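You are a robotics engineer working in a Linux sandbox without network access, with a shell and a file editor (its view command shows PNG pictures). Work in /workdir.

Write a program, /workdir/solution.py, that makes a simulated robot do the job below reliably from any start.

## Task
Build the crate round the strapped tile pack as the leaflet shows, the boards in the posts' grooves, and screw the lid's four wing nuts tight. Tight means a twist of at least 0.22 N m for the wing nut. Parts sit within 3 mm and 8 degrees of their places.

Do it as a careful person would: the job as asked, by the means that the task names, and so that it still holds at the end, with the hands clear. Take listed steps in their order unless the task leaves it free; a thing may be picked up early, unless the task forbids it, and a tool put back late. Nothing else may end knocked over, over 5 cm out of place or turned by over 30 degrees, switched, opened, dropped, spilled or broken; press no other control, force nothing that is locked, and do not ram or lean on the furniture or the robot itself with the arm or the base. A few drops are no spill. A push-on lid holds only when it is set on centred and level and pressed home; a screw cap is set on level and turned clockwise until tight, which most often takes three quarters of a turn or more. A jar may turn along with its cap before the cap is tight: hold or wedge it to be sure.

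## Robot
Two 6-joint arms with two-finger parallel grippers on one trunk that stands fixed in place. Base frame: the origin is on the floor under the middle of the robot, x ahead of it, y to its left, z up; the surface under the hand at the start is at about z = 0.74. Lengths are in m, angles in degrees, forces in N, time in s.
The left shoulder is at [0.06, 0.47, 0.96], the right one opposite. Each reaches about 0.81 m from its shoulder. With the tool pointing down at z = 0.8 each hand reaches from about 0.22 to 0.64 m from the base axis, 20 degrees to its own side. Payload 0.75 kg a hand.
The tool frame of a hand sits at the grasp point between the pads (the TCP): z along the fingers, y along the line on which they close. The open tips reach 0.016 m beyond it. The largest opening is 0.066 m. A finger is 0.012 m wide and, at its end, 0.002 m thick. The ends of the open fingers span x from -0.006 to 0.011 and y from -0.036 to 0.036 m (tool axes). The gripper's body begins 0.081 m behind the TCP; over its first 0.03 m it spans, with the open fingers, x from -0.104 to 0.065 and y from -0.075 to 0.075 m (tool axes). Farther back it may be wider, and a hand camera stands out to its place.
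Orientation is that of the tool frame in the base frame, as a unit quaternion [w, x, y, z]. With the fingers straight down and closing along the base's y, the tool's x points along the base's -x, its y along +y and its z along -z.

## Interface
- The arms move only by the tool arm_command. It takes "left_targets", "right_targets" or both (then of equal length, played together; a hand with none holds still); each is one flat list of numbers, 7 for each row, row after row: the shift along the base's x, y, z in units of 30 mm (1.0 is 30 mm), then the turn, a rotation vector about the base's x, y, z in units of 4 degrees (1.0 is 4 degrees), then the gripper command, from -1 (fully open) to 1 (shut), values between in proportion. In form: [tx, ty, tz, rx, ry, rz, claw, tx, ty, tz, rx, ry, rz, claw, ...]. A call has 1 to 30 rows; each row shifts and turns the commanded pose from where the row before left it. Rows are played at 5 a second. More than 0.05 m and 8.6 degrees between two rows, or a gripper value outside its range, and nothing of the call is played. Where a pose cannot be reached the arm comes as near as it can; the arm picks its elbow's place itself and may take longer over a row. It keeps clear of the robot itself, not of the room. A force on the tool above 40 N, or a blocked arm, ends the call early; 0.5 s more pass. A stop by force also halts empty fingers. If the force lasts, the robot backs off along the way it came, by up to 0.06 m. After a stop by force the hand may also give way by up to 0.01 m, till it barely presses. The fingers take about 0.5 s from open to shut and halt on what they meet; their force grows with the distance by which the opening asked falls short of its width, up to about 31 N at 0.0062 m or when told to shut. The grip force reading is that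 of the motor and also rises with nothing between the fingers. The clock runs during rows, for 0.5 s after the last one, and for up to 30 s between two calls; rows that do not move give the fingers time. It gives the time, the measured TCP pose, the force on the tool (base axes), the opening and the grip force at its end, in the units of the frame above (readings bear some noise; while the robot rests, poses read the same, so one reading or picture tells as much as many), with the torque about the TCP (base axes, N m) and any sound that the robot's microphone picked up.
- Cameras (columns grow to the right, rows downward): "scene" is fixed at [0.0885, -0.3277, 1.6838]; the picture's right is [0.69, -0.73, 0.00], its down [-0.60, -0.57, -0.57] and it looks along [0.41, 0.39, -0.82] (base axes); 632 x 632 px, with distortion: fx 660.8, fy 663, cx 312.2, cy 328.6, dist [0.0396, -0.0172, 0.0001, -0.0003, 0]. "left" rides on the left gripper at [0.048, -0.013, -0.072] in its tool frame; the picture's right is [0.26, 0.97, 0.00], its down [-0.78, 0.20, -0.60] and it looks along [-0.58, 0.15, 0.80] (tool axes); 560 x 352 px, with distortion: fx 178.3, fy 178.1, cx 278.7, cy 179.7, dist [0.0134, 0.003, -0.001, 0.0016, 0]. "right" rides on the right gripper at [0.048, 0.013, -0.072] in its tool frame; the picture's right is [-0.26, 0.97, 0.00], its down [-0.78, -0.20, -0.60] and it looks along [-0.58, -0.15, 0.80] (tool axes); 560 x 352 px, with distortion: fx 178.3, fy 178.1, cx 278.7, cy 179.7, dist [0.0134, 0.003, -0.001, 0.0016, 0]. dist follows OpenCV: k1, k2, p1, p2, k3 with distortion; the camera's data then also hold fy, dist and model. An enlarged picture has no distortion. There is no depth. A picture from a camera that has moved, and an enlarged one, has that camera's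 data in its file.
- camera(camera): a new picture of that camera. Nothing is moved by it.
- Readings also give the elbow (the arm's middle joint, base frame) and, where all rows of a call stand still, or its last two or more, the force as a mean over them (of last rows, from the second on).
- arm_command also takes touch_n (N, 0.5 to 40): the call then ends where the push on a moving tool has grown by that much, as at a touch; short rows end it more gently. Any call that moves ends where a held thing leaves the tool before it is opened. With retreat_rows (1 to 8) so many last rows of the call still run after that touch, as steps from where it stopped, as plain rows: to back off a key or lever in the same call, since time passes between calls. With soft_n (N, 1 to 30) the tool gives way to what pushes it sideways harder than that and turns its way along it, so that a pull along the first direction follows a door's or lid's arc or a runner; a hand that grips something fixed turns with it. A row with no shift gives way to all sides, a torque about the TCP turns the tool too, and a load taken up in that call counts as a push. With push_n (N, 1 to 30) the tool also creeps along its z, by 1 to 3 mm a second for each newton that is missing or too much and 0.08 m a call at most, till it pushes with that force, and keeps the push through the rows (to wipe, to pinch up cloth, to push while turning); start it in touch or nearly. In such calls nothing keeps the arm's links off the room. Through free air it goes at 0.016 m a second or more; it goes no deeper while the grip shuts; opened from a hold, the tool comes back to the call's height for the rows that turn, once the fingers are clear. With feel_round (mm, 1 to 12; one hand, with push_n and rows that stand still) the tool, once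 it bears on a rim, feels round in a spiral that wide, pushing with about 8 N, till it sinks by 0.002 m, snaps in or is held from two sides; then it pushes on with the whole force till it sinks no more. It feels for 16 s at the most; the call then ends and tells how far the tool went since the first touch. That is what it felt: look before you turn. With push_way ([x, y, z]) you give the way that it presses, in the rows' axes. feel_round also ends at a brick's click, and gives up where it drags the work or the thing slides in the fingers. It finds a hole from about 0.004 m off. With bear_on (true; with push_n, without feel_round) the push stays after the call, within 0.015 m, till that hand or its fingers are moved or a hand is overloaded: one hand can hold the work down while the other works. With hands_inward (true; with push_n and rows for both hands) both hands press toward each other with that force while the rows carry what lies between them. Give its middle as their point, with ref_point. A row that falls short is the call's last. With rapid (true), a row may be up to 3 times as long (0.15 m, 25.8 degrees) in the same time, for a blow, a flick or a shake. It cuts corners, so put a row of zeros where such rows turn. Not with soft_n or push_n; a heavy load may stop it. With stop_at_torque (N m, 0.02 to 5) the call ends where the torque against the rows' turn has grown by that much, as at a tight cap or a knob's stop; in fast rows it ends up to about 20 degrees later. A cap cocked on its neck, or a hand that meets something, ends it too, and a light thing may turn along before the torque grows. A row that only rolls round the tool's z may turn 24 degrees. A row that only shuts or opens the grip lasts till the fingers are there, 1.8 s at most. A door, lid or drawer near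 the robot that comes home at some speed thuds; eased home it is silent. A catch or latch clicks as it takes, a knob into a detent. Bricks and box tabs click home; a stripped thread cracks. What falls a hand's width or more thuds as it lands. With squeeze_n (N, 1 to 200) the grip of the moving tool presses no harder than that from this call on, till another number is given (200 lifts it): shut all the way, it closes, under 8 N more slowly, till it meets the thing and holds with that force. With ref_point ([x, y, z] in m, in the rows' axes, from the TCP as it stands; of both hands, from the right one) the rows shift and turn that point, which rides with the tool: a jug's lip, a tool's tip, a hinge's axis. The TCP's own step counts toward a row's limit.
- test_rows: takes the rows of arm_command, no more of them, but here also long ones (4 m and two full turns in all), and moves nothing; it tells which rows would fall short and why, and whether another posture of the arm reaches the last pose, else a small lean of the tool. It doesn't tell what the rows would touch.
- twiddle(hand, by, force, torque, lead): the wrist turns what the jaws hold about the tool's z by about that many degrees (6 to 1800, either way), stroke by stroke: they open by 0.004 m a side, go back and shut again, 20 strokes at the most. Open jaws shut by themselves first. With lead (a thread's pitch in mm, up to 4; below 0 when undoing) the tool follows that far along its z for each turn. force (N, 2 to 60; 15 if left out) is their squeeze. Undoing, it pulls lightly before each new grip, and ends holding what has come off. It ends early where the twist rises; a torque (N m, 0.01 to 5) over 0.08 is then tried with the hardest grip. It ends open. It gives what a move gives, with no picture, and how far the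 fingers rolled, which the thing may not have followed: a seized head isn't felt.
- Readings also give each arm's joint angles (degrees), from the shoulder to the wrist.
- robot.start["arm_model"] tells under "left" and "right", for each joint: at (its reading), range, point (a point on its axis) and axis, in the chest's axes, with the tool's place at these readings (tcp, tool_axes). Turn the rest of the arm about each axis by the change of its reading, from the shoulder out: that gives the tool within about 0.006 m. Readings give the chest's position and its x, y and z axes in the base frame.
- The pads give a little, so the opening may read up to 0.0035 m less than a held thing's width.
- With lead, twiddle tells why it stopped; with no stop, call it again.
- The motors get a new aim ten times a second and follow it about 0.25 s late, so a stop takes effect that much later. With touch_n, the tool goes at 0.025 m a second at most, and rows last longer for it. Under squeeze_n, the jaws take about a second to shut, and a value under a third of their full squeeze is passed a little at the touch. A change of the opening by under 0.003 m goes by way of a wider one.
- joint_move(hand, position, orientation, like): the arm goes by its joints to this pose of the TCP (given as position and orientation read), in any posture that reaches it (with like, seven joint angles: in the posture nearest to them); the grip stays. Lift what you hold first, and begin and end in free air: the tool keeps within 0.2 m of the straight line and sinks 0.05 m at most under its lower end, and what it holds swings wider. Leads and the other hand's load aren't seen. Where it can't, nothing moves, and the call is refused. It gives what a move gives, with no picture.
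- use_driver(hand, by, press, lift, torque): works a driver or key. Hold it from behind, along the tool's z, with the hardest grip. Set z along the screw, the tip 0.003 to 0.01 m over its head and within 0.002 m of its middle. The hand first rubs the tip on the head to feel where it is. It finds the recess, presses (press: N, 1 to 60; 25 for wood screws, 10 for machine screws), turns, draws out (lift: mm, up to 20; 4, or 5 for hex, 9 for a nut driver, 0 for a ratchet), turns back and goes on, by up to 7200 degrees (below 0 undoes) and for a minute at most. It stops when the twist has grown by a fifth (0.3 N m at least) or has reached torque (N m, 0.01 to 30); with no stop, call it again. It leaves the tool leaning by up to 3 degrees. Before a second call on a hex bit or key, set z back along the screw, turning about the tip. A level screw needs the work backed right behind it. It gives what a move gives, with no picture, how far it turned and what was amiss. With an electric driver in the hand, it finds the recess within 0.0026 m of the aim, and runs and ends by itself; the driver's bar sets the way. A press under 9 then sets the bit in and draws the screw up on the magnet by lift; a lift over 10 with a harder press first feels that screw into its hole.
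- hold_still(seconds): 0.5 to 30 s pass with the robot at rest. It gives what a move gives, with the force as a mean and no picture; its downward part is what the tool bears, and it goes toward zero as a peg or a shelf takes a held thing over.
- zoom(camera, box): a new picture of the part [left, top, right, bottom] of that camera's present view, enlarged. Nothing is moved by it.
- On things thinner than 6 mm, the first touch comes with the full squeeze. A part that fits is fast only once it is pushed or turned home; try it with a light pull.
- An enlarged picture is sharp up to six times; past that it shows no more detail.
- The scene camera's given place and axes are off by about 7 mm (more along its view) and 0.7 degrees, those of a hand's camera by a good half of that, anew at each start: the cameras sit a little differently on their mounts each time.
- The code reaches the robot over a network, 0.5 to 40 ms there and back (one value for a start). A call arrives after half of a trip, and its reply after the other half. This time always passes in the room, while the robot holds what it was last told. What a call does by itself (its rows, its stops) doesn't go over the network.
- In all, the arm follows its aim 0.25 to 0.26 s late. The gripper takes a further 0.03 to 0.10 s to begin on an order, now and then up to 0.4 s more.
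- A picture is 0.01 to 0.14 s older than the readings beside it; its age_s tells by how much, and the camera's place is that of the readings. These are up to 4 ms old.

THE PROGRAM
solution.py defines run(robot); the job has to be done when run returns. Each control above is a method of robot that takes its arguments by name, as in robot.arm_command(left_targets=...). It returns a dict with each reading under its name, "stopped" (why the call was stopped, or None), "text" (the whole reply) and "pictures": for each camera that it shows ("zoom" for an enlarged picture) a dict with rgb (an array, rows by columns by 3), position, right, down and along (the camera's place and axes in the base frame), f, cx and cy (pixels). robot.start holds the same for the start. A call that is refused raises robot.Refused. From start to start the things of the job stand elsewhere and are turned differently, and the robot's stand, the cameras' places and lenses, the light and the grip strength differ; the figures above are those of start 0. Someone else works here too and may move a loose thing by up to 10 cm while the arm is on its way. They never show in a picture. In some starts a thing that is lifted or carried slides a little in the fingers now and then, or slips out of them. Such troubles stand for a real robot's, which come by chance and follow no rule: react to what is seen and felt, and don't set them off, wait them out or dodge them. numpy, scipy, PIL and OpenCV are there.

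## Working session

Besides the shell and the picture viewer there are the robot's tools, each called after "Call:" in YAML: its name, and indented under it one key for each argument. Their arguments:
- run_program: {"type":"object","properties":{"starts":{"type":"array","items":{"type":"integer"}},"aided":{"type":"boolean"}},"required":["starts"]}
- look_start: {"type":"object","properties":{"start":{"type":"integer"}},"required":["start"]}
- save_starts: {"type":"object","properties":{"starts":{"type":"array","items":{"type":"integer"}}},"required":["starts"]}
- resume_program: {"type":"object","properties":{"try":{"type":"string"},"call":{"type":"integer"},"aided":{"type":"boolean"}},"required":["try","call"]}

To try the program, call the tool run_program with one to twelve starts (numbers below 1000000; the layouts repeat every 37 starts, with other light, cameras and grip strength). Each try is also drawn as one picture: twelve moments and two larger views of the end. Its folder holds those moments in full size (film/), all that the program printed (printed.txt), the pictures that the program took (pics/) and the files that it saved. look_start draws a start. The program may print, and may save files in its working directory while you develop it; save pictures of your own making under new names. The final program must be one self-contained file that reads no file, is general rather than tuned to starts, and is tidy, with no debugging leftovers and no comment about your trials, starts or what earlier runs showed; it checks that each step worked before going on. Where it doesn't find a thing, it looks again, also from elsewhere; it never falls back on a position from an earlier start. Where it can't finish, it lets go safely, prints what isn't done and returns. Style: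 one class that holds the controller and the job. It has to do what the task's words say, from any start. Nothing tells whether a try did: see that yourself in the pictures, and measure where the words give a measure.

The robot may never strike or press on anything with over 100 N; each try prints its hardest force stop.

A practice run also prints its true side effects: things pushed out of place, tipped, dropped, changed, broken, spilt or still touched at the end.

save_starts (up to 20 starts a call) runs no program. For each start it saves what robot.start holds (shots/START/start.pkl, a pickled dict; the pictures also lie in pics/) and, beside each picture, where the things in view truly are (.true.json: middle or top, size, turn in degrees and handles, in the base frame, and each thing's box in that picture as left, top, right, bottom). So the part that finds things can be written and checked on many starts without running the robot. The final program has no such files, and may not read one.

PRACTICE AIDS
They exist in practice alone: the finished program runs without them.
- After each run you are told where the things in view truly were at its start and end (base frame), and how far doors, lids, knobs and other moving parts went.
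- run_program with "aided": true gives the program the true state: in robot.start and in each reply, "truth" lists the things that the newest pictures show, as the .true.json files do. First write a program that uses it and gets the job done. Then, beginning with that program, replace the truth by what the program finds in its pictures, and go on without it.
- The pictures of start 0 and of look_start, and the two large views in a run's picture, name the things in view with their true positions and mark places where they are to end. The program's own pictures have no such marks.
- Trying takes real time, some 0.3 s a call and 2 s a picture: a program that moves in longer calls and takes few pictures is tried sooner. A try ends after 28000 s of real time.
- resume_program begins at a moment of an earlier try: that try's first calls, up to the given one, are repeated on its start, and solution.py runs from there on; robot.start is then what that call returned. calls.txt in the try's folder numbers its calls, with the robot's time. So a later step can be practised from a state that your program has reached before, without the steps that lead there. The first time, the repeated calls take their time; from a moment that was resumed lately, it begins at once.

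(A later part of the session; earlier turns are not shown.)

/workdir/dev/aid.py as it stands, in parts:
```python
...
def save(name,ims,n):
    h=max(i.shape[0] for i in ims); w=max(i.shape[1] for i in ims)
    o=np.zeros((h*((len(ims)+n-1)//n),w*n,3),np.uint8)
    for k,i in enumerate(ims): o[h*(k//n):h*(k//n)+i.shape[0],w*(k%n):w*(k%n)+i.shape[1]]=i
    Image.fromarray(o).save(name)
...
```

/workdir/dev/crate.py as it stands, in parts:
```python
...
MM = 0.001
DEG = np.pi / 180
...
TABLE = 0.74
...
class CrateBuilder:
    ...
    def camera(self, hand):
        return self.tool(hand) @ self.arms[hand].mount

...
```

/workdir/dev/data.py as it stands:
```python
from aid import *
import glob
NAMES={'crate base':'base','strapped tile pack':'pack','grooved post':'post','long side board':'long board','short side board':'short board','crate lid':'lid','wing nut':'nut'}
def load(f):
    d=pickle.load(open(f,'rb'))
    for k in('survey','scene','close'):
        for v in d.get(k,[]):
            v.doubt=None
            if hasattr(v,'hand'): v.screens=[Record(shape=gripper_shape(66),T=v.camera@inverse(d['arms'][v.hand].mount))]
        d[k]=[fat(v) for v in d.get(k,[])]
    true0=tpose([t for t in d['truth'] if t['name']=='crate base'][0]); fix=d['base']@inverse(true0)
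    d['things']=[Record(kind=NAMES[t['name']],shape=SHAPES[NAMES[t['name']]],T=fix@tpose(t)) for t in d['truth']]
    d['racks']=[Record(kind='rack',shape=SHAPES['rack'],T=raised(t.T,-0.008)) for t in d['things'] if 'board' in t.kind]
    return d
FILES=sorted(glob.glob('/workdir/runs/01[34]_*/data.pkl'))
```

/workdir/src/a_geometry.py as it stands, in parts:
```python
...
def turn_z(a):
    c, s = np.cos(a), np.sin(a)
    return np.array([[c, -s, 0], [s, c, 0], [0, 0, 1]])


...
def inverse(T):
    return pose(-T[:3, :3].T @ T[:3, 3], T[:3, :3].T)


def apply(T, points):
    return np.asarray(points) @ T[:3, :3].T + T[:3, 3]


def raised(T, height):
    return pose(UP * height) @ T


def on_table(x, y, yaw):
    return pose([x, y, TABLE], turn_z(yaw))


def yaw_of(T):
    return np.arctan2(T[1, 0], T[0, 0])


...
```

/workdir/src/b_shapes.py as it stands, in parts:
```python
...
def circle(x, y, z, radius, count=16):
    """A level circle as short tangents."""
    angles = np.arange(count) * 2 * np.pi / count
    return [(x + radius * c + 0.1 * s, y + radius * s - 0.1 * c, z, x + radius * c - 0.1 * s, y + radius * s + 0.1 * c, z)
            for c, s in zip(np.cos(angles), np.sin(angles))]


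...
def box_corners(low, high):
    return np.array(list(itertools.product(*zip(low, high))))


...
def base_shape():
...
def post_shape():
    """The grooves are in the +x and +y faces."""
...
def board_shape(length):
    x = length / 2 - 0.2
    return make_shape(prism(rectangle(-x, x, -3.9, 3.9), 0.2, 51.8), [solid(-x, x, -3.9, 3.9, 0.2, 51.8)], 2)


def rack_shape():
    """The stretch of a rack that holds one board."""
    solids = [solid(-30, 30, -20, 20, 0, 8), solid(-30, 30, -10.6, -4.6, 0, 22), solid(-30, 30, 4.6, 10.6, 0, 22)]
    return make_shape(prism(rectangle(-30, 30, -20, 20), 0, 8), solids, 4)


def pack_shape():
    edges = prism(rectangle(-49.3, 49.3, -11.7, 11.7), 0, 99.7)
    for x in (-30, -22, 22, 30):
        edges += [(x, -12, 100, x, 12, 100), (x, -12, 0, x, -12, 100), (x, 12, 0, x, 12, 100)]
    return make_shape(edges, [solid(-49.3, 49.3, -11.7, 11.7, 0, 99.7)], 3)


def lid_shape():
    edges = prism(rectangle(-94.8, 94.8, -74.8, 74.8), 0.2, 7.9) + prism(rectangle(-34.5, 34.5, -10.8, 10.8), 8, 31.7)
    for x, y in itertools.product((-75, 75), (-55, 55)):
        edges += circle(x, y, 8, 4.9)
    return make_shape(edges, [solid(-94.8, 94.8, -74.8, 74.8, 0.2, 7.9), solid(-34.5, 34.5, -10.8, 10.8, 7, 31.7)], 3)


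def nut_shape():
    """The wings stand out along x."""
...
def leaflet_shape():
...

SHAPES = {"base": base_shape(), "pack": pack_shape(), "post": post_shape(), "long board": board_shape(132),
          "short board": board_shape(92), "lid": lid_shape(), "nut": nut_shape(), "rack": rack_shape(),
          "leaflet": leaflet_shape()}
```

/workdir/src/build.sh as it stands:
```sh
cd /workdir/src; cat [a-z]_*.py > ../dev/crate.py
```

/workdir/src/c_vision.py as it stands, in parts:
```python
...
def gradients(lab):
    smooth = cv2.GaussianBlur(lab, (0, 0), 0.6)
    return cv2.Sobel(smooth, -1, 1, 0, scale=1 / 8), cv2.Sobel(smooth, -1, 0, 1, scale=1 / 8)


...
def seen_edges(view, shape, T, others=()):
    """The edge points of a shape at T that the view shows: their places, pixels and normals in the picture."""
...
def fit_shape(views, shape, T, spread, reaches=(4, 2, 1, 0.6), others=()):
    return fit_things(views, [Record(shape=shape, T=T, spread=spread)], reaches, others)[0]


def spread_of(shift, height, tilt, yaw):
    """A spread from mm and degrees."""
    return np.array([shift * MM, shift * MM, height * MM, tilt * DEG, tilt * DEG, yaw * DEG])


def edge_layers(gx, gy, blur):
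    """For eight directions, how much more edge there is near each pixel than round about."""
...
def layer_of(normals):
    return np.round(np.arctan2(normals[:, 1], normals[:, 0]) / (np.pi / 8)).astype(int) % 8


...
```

View /workdir/dev/a.png

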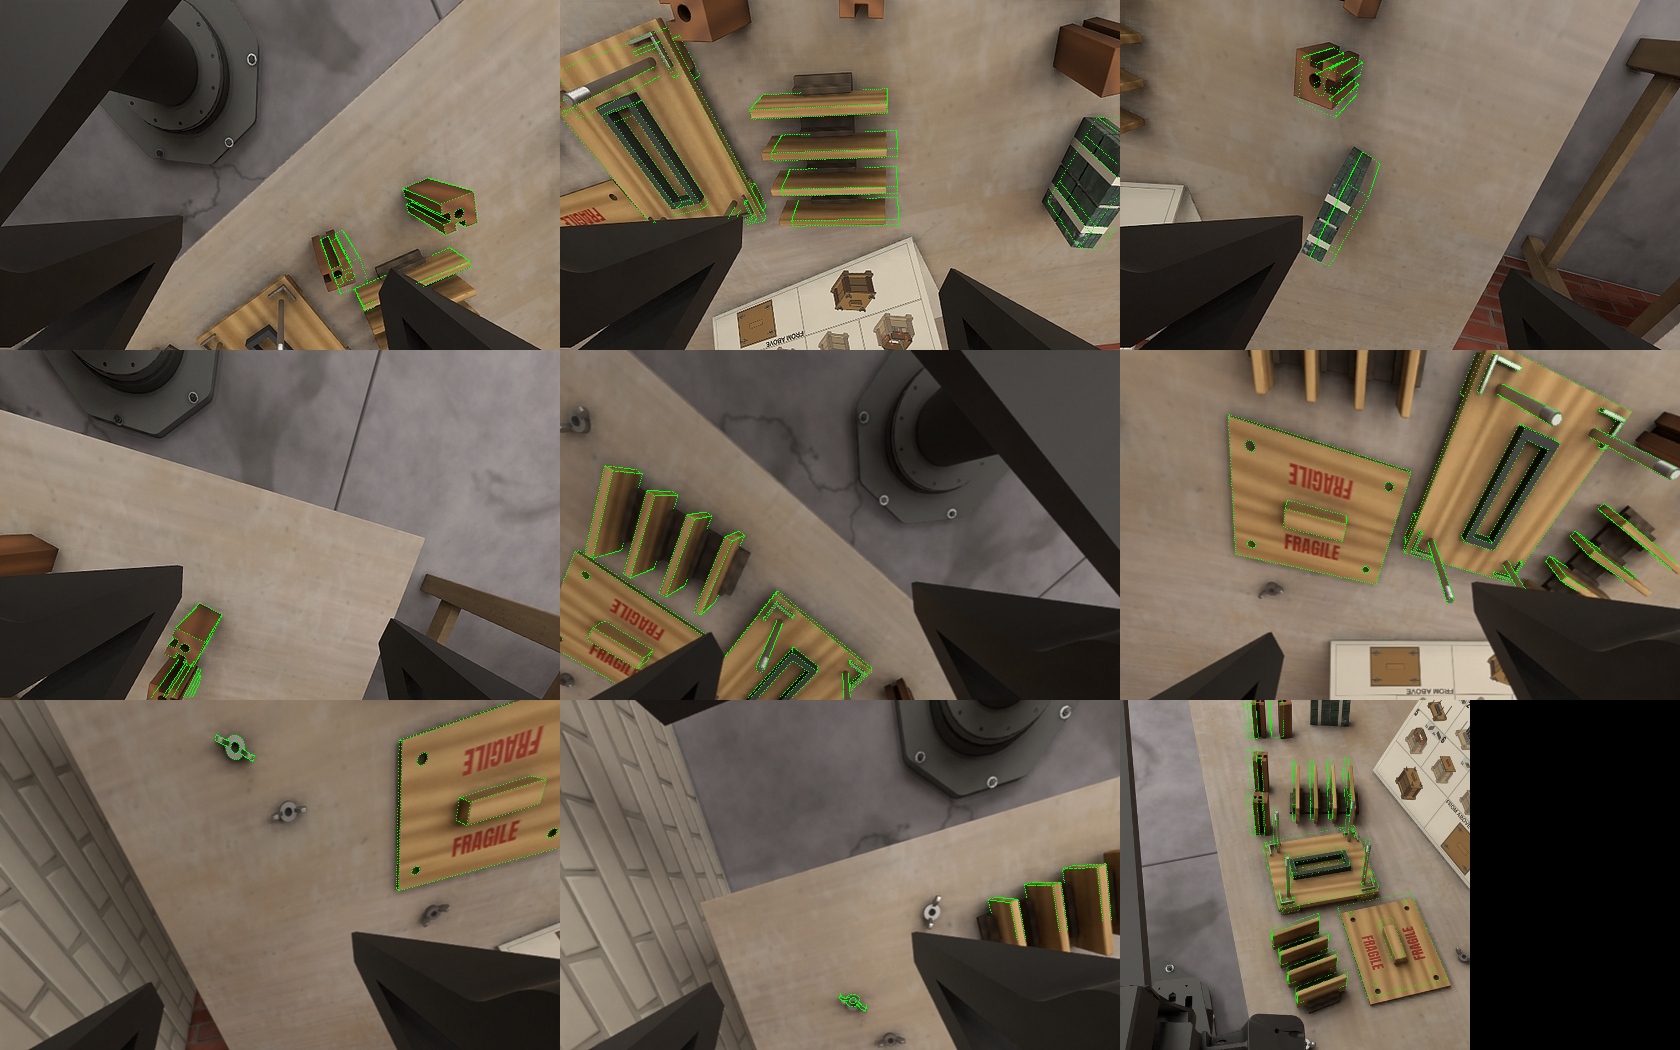

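```bash
cd /workdir/src; cat >> c_vision.py <<'EOF'


# ---------------------------------------------------------------- searching pictures for parts

def make_kind(shape, number, period, cell, least, colour=None, spots=(), foot=0.0):
    """A kind of part: how many there are, the turn after which it looks the same, and how it is recognised.

    cell is the grain of the search in mm, least the lowest score that counts, spots are places of the given colour.
    """
    return Record(shape=shape, number=number, period=period * DEG, cell=cell * MM, least=least, colour=colour,
                  spots=np.array(spots, float).reshape(-1, 3) * MM, foot=foot * MM)


KINDS = {
    "base": make_kind(base_shape(), 1, 180, 2.5, 0.45, "wood", [(0, 50, 28), (0, -50, 28)]),
    "leaflet": make_kind(leaflet_shape(), 1, 360, 5, 0.3),
    "lid": make_kind(lid_shape(), 1, 180, 2.5, 0.45, "wood", [(60, 0, 8), (-60, 0, 8)]),
    "pack": make_kind(pack_shape(), 1, 180, 1.5, 0.4, "green", [(12, 0, 100), (-12, 0, 100)]),
    "post": make_kind(post_shape(), 4, 360, 1, 0.45, "wood", [(-9, -9, 104), (10, -10, 104), (-10, 10, 104)]),
    "long board": make_kind(board_shape(132), 4, 180, 1.3, 0.45, "wood", [(x, 0, 52) for x in (-58, -20, 20, 58)], 8),
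    "short board": make_kind(board_shape(92), 4, 180, 1.3, 0.45, "wood", [(x, 0, 52) for x in (-38, 0, 38)], 8),
    "nut": make_kind(nut_shape(), 4, 180, 0.9, 0.3, "grey", [(0, 0, 8.5), (0, 6, 8.5), (0, -6, 8.5)]),
}
BASE, RACK = KINDS["base"].shape, rack_shape()


def colour_mask(lab, colour):
    richness = np.hypot(lab[..., 1], lab[..., 2]) / (lab[..., 0] + 16)
    if colour == "wood":
        return (richness > 0.24) & (lab[..., 2] > lab[..., 1])
    return lab[..., 1] < -1 if colour == "green" else richness < 0.27


def top_edges(shape, cell):
    """The level edges that show from above, thinned out, as points and normals for each of the main heights."""
    p, boxes = shape.points[:, None], shape.solids
    under = ((p[..., :2] > boxes[:, :2] - 0.5 * MM) & (p[..., :2] < boxes[:, 3:5] + 0.5 * MM)).all(2)
    keep = (np.abs(shape.tangents[:, 2]) < 0.01) & ~(under & (boxes[:, 5] > p[..., 2] + 2 * MM)).any(1)
    points, normals = shape.points[keep], shape.tangents[keep] @ turn_z(np.pi / 2)
    levels = np.round(points[:, 2] / (2 * cell))
    heights, counts = np.unique(levels, return_counts=True)
    stride = int(np.ceil(len(points) / 90))
    return [(points[levels == z][::stride], normals[levels == z][::stride]) for z in heights[counts > 0.1 * len(points)]]


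def from_above(view, image, height, low, cell, size):
    """What the picture shows of a level plane, on a grid whose columns and rows run along x and y."""
    M = inverse(view.camera)
    K = np.array([[view.focal, 0, view.middle[0]], [0, view.focal, view.middle[1]], [0, 0, 1]])
    H = K @ np.c_[M[:3, :2] * cell, apply(M, [*low, height])]
    return cv2.warpPerspective(image, H, size, flags=cv2.INTER_LINEAR | cv2.WARP_INVERSE_MAP)


def likely_poses(view, kind, area, taken=(), count=8):
    """The places and turns on the table, within an area (low and high corner), where the view looks most like the kind."""
    shape, cell, z = kind.shape, kind.cell, TABLE + kind.foot
    rays = np.c_[(box_corners((0, 0), view.size) - view.middle) / view.focal, np.ones(4)] @ view.camera[:3, :3].T
    spots = view.camera[:2, 3] + rays[:, :2] * (view.camera[2, 3] - z) / np.maximum(-rays[:, 2:], 0.05)
    low, high = np.maximum(area[0], spots.min(0) - 0.05), np.minimum(area[1], spots.max(0) + 0.05)
    if (high - low).min() < 4 * cell:
        return []
    border = int(np.hypot(*np.maximum(shape.high, -shape.low)[:2]) / cell) + 2
    columns, rows = ((high - low) / cell).astype(int).tolist()
    grid = (low - border * cell, cell, (columns + 2 * border, rows + 2 * border))
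    shrink = cell * view.focal / np.linalg.norm(view.camera[:3, 3] - [*(low + high) / 2, z])
    lab = cv2.GaussianBlur(view.lab, (0, 0), max(0.3, 0.4 * shrink))

    def shifted(image, points):
        return [image[..., v:v + rows:2, u:u + columns:2] for u, v in np.round(points[:, :2] / cell).astype(int) + border]

    templates = []
    for points, normals in top_edges(shape, cell):
        inside = cv2.erode(from_above(view, np.ones(lab.shape[:2], np.uint8), z + points[0, 2], *grid), np.ones((7, 7)))
        gx, gy = (g * inside[..., None] for g in gradients(from_above(view, lab, z + points[0, 2], *grid)))
        templates.append((points, normals, edge_layers(gx, gy, 1.0)))
    free = np.ones(grid[2][::-1], np.uint8)
    if kind.colour:
        painted = colour_mask(from_above(view, lab, z + kind.spots[0, 2], *grid), kind.colour)
        free = cv2.dilate(painted.astype(np.uint8), np.ones((3, 3)))
    for thing in taken:
        footprint = (apply(thing.T, thing.shape.corners)[:, :2] - grid[0]) / cell
        cv2.fillConvexPoly(free, cv2.convexHull(footprint.astype(np.int32)), 0)
    yaws = np.linspace(-0.5, 0.5, int(kind.period * border / 2.5), endpoint=False) * kind.period
    best, best_yaw = np.zeros((2, (rows + 1) // 2, (columns + 1) // 2), np.float32)
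    for yaw in yaws:
        R, votes = turn_z(yaw).T, np.zeros_like(best)
        for points, normals, layers in templates:
            for piece, k in zip(shifted(layers, points @ R), layer_of(normals @ R)):
                votes += piece[k]
        for piece in shifted(free, kind.spots @ R):
            votes *= piece
        best_yaw[votes > best] = yaw
        best = np.maximum(best, votes)
    floor = max(0.4 * best.max(), 0.1 * sum(len(points) for points, _, _ in templates))
    v, u = np.nonzero((best == cv2.dilate(best, np.ones((7, 7)))) & (best > floor))
    return [raised(on_table(*(low + 2 * cell * np.array([u[i], v[i]])), best_yaw[v[i], u[i]]), kind.foot)
            for i in np.argsort(-best[v, u])[:count]]


def overlapping(a, b):
    """Whether the middle or an end of one thing lies over the footprint of the other."""
    for one, other in ((a, b), (b, a)):
        probes = one.shape.centre + np.outer([-0.3, 0, 0.3], [one.shape.high[0] - one.shape.low[0], 0, 0])
        p = apply(inverse(other.T) @ one.T, probes)[:, :2]
        if ((p > other.shape.low[:2] - 4 * MM) & (p < other.shape.high[:2] + 4 * MM)).all(1).any():
            return True
    return False


def find_parts(views, kind, number, area, known=(), slack=1.0):
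    """The best fits, up to that many, of a kind of part in the views, apart from the known things.

    slack widens the heights and tilts allowed, for cameras whose poses are less sure.
    """
    spread, grain = spread_of(8, 1.5 * slack, 0.4 * slack, 8), kind.cell / MM
    fits = []
    for view in views:
        for T in likely_poses(view, kind, area, known, 2 * number + 2):
            fit = fit_shape([view], kind.shape, T, spread, (3 * grain * slack, 3 * grain, 2 * grain, grain, 0.6), known)
            if len(views) > 1 and fit.score > 0.7 * kind.least:
                fit = fit_shape(views, kind.shape, fit.T, spread, (2 * grain, grain, 0.6), known)
            if fit.score > 0.7 * kind.least and fit.count > 0.15 * len(kind.shape.points):
                fits.append(fit)
    chosen = []
    for fit in sorted(fits, key=lambda fit: -fit.score * fit.count / (fit.count + 0.1 * len(kind.shape.points))):
        if len(chosen) < number and not any(overlapping(fit, other) for other in [*known, *chosen]):
            chosen.append(fit)
    checked = [fit_shape(views, kind.shape, fit.T, spread, (grain, 0.6), [*known, *chosen[:k], *chosen[k + 1:]])
               for k, fit in enumerate(chosen)]
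    return [fit for fit in checked if fit.score > kind.least]
EOF
python - <<'EOF'
s=open('b_shapes.py').read()
s=s[:s.index('\n\nSHAPES = ')]
open('b_shapes.py','w').write(s)
EOF
sh build.sh; cd ../dev; cat >> aid.py <<'EOF'
SHAPES={k:v.shape for k,v in KINDS.items()}; SHAPES['rack']=RACK
EOF
cat > v7.py <<'EOF'
from data import *
ims=[]
for f in FILES:
    d=load(f); t0=time.time(); v=d['scene'][0]
    b=find_parts([v],KINDS['base'],1,np.array([[0.2,-0.3],[0.75,0.3]]),slack=3); t1=time.time()
    s=f[14:26]+' base '+' '.join('%.2f %d %s'%(x.score,x.count,(x.T-d['base'])[:3,3]/MM) for x in b)+' %.1fs'%(t1-t0)
    if len(d['scene'])>1:
        v=d['scene'][1]; l=find_parts([v],KINDS['leaflet'],1,np.array([[0.5,-0.3],[0.95,0.4]]),slack=3); im=v.rgb.copy()
        for x in l:
            for u in seen_edges(v,x.shape,x.T).uv.astype(int): cv2.circle(im,tuple(u.tolist()),3,(0,255,0),-1)
        ims.append(cv2.resize(im,(300,300)))
        s+=' leaf '+' '.join('%.2f %d %s %.0f'%(x.score,x.count,x.T[:3,3],yaw_of(x.T)/DEG) for x in l)+' %.1fs'%(time.time()-t1)
    print(s)
save('a.png',ims,4)
EOF
python v7.py
```

```text
013_start0/d base 0.67 1390 [ 0.68 22.08  7.76] 0.4s
013_start12/ base 0.74 1377 [-4.08 -3.22  5.4 ] 0.4s
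014_start1/d base 0.72 1435 [-16.7    3.55   2.02] 0.5s leaf 0.81 340 [0.58 0.11 0.73] -1 0.2s
014_start20/ base 0.62 1437 [ 0.41 -3.03  1.52] 0.4s leaf 0.78 340 [ 0.7  -0.01  0.73] -0 0.3s
014_start25/ base  0.4s leaf 0.75 340 [0.76 0.18 0.73] -5 0.3s
014_start3/d base 0.69 1363 [ 6.76  1.15 -9.43] 0.5s leaf 0.61 340 [ 0.75 -0.03  0.74] 174 0.2s
014_start30/ base 0.72 1387 [  6.71 -24.97   8.17] 0.4s leaf 0.69 340 [ 0.78 -0.07  0.73] -178 0.2s
014_start33/ base 0.67 1416 [-9.55 -8.1  -3.48] 0.4s leaf 0.78 340 [0.67 0.08 0.72] -2 0.2s
014_start36/ base 0.70 1406 [ 7.29 -7.75 -7.19] 0.4s leaf 0.64 340 [ 0.8  -0.07  0.74] -168 0.2s
014_start6/d base 0.70 1386 [ -3.65  -6.52 -18.  ] 0.4s leaf 0.81 340 [ 0.68 -0.11  0.71] 0 0.2s
```

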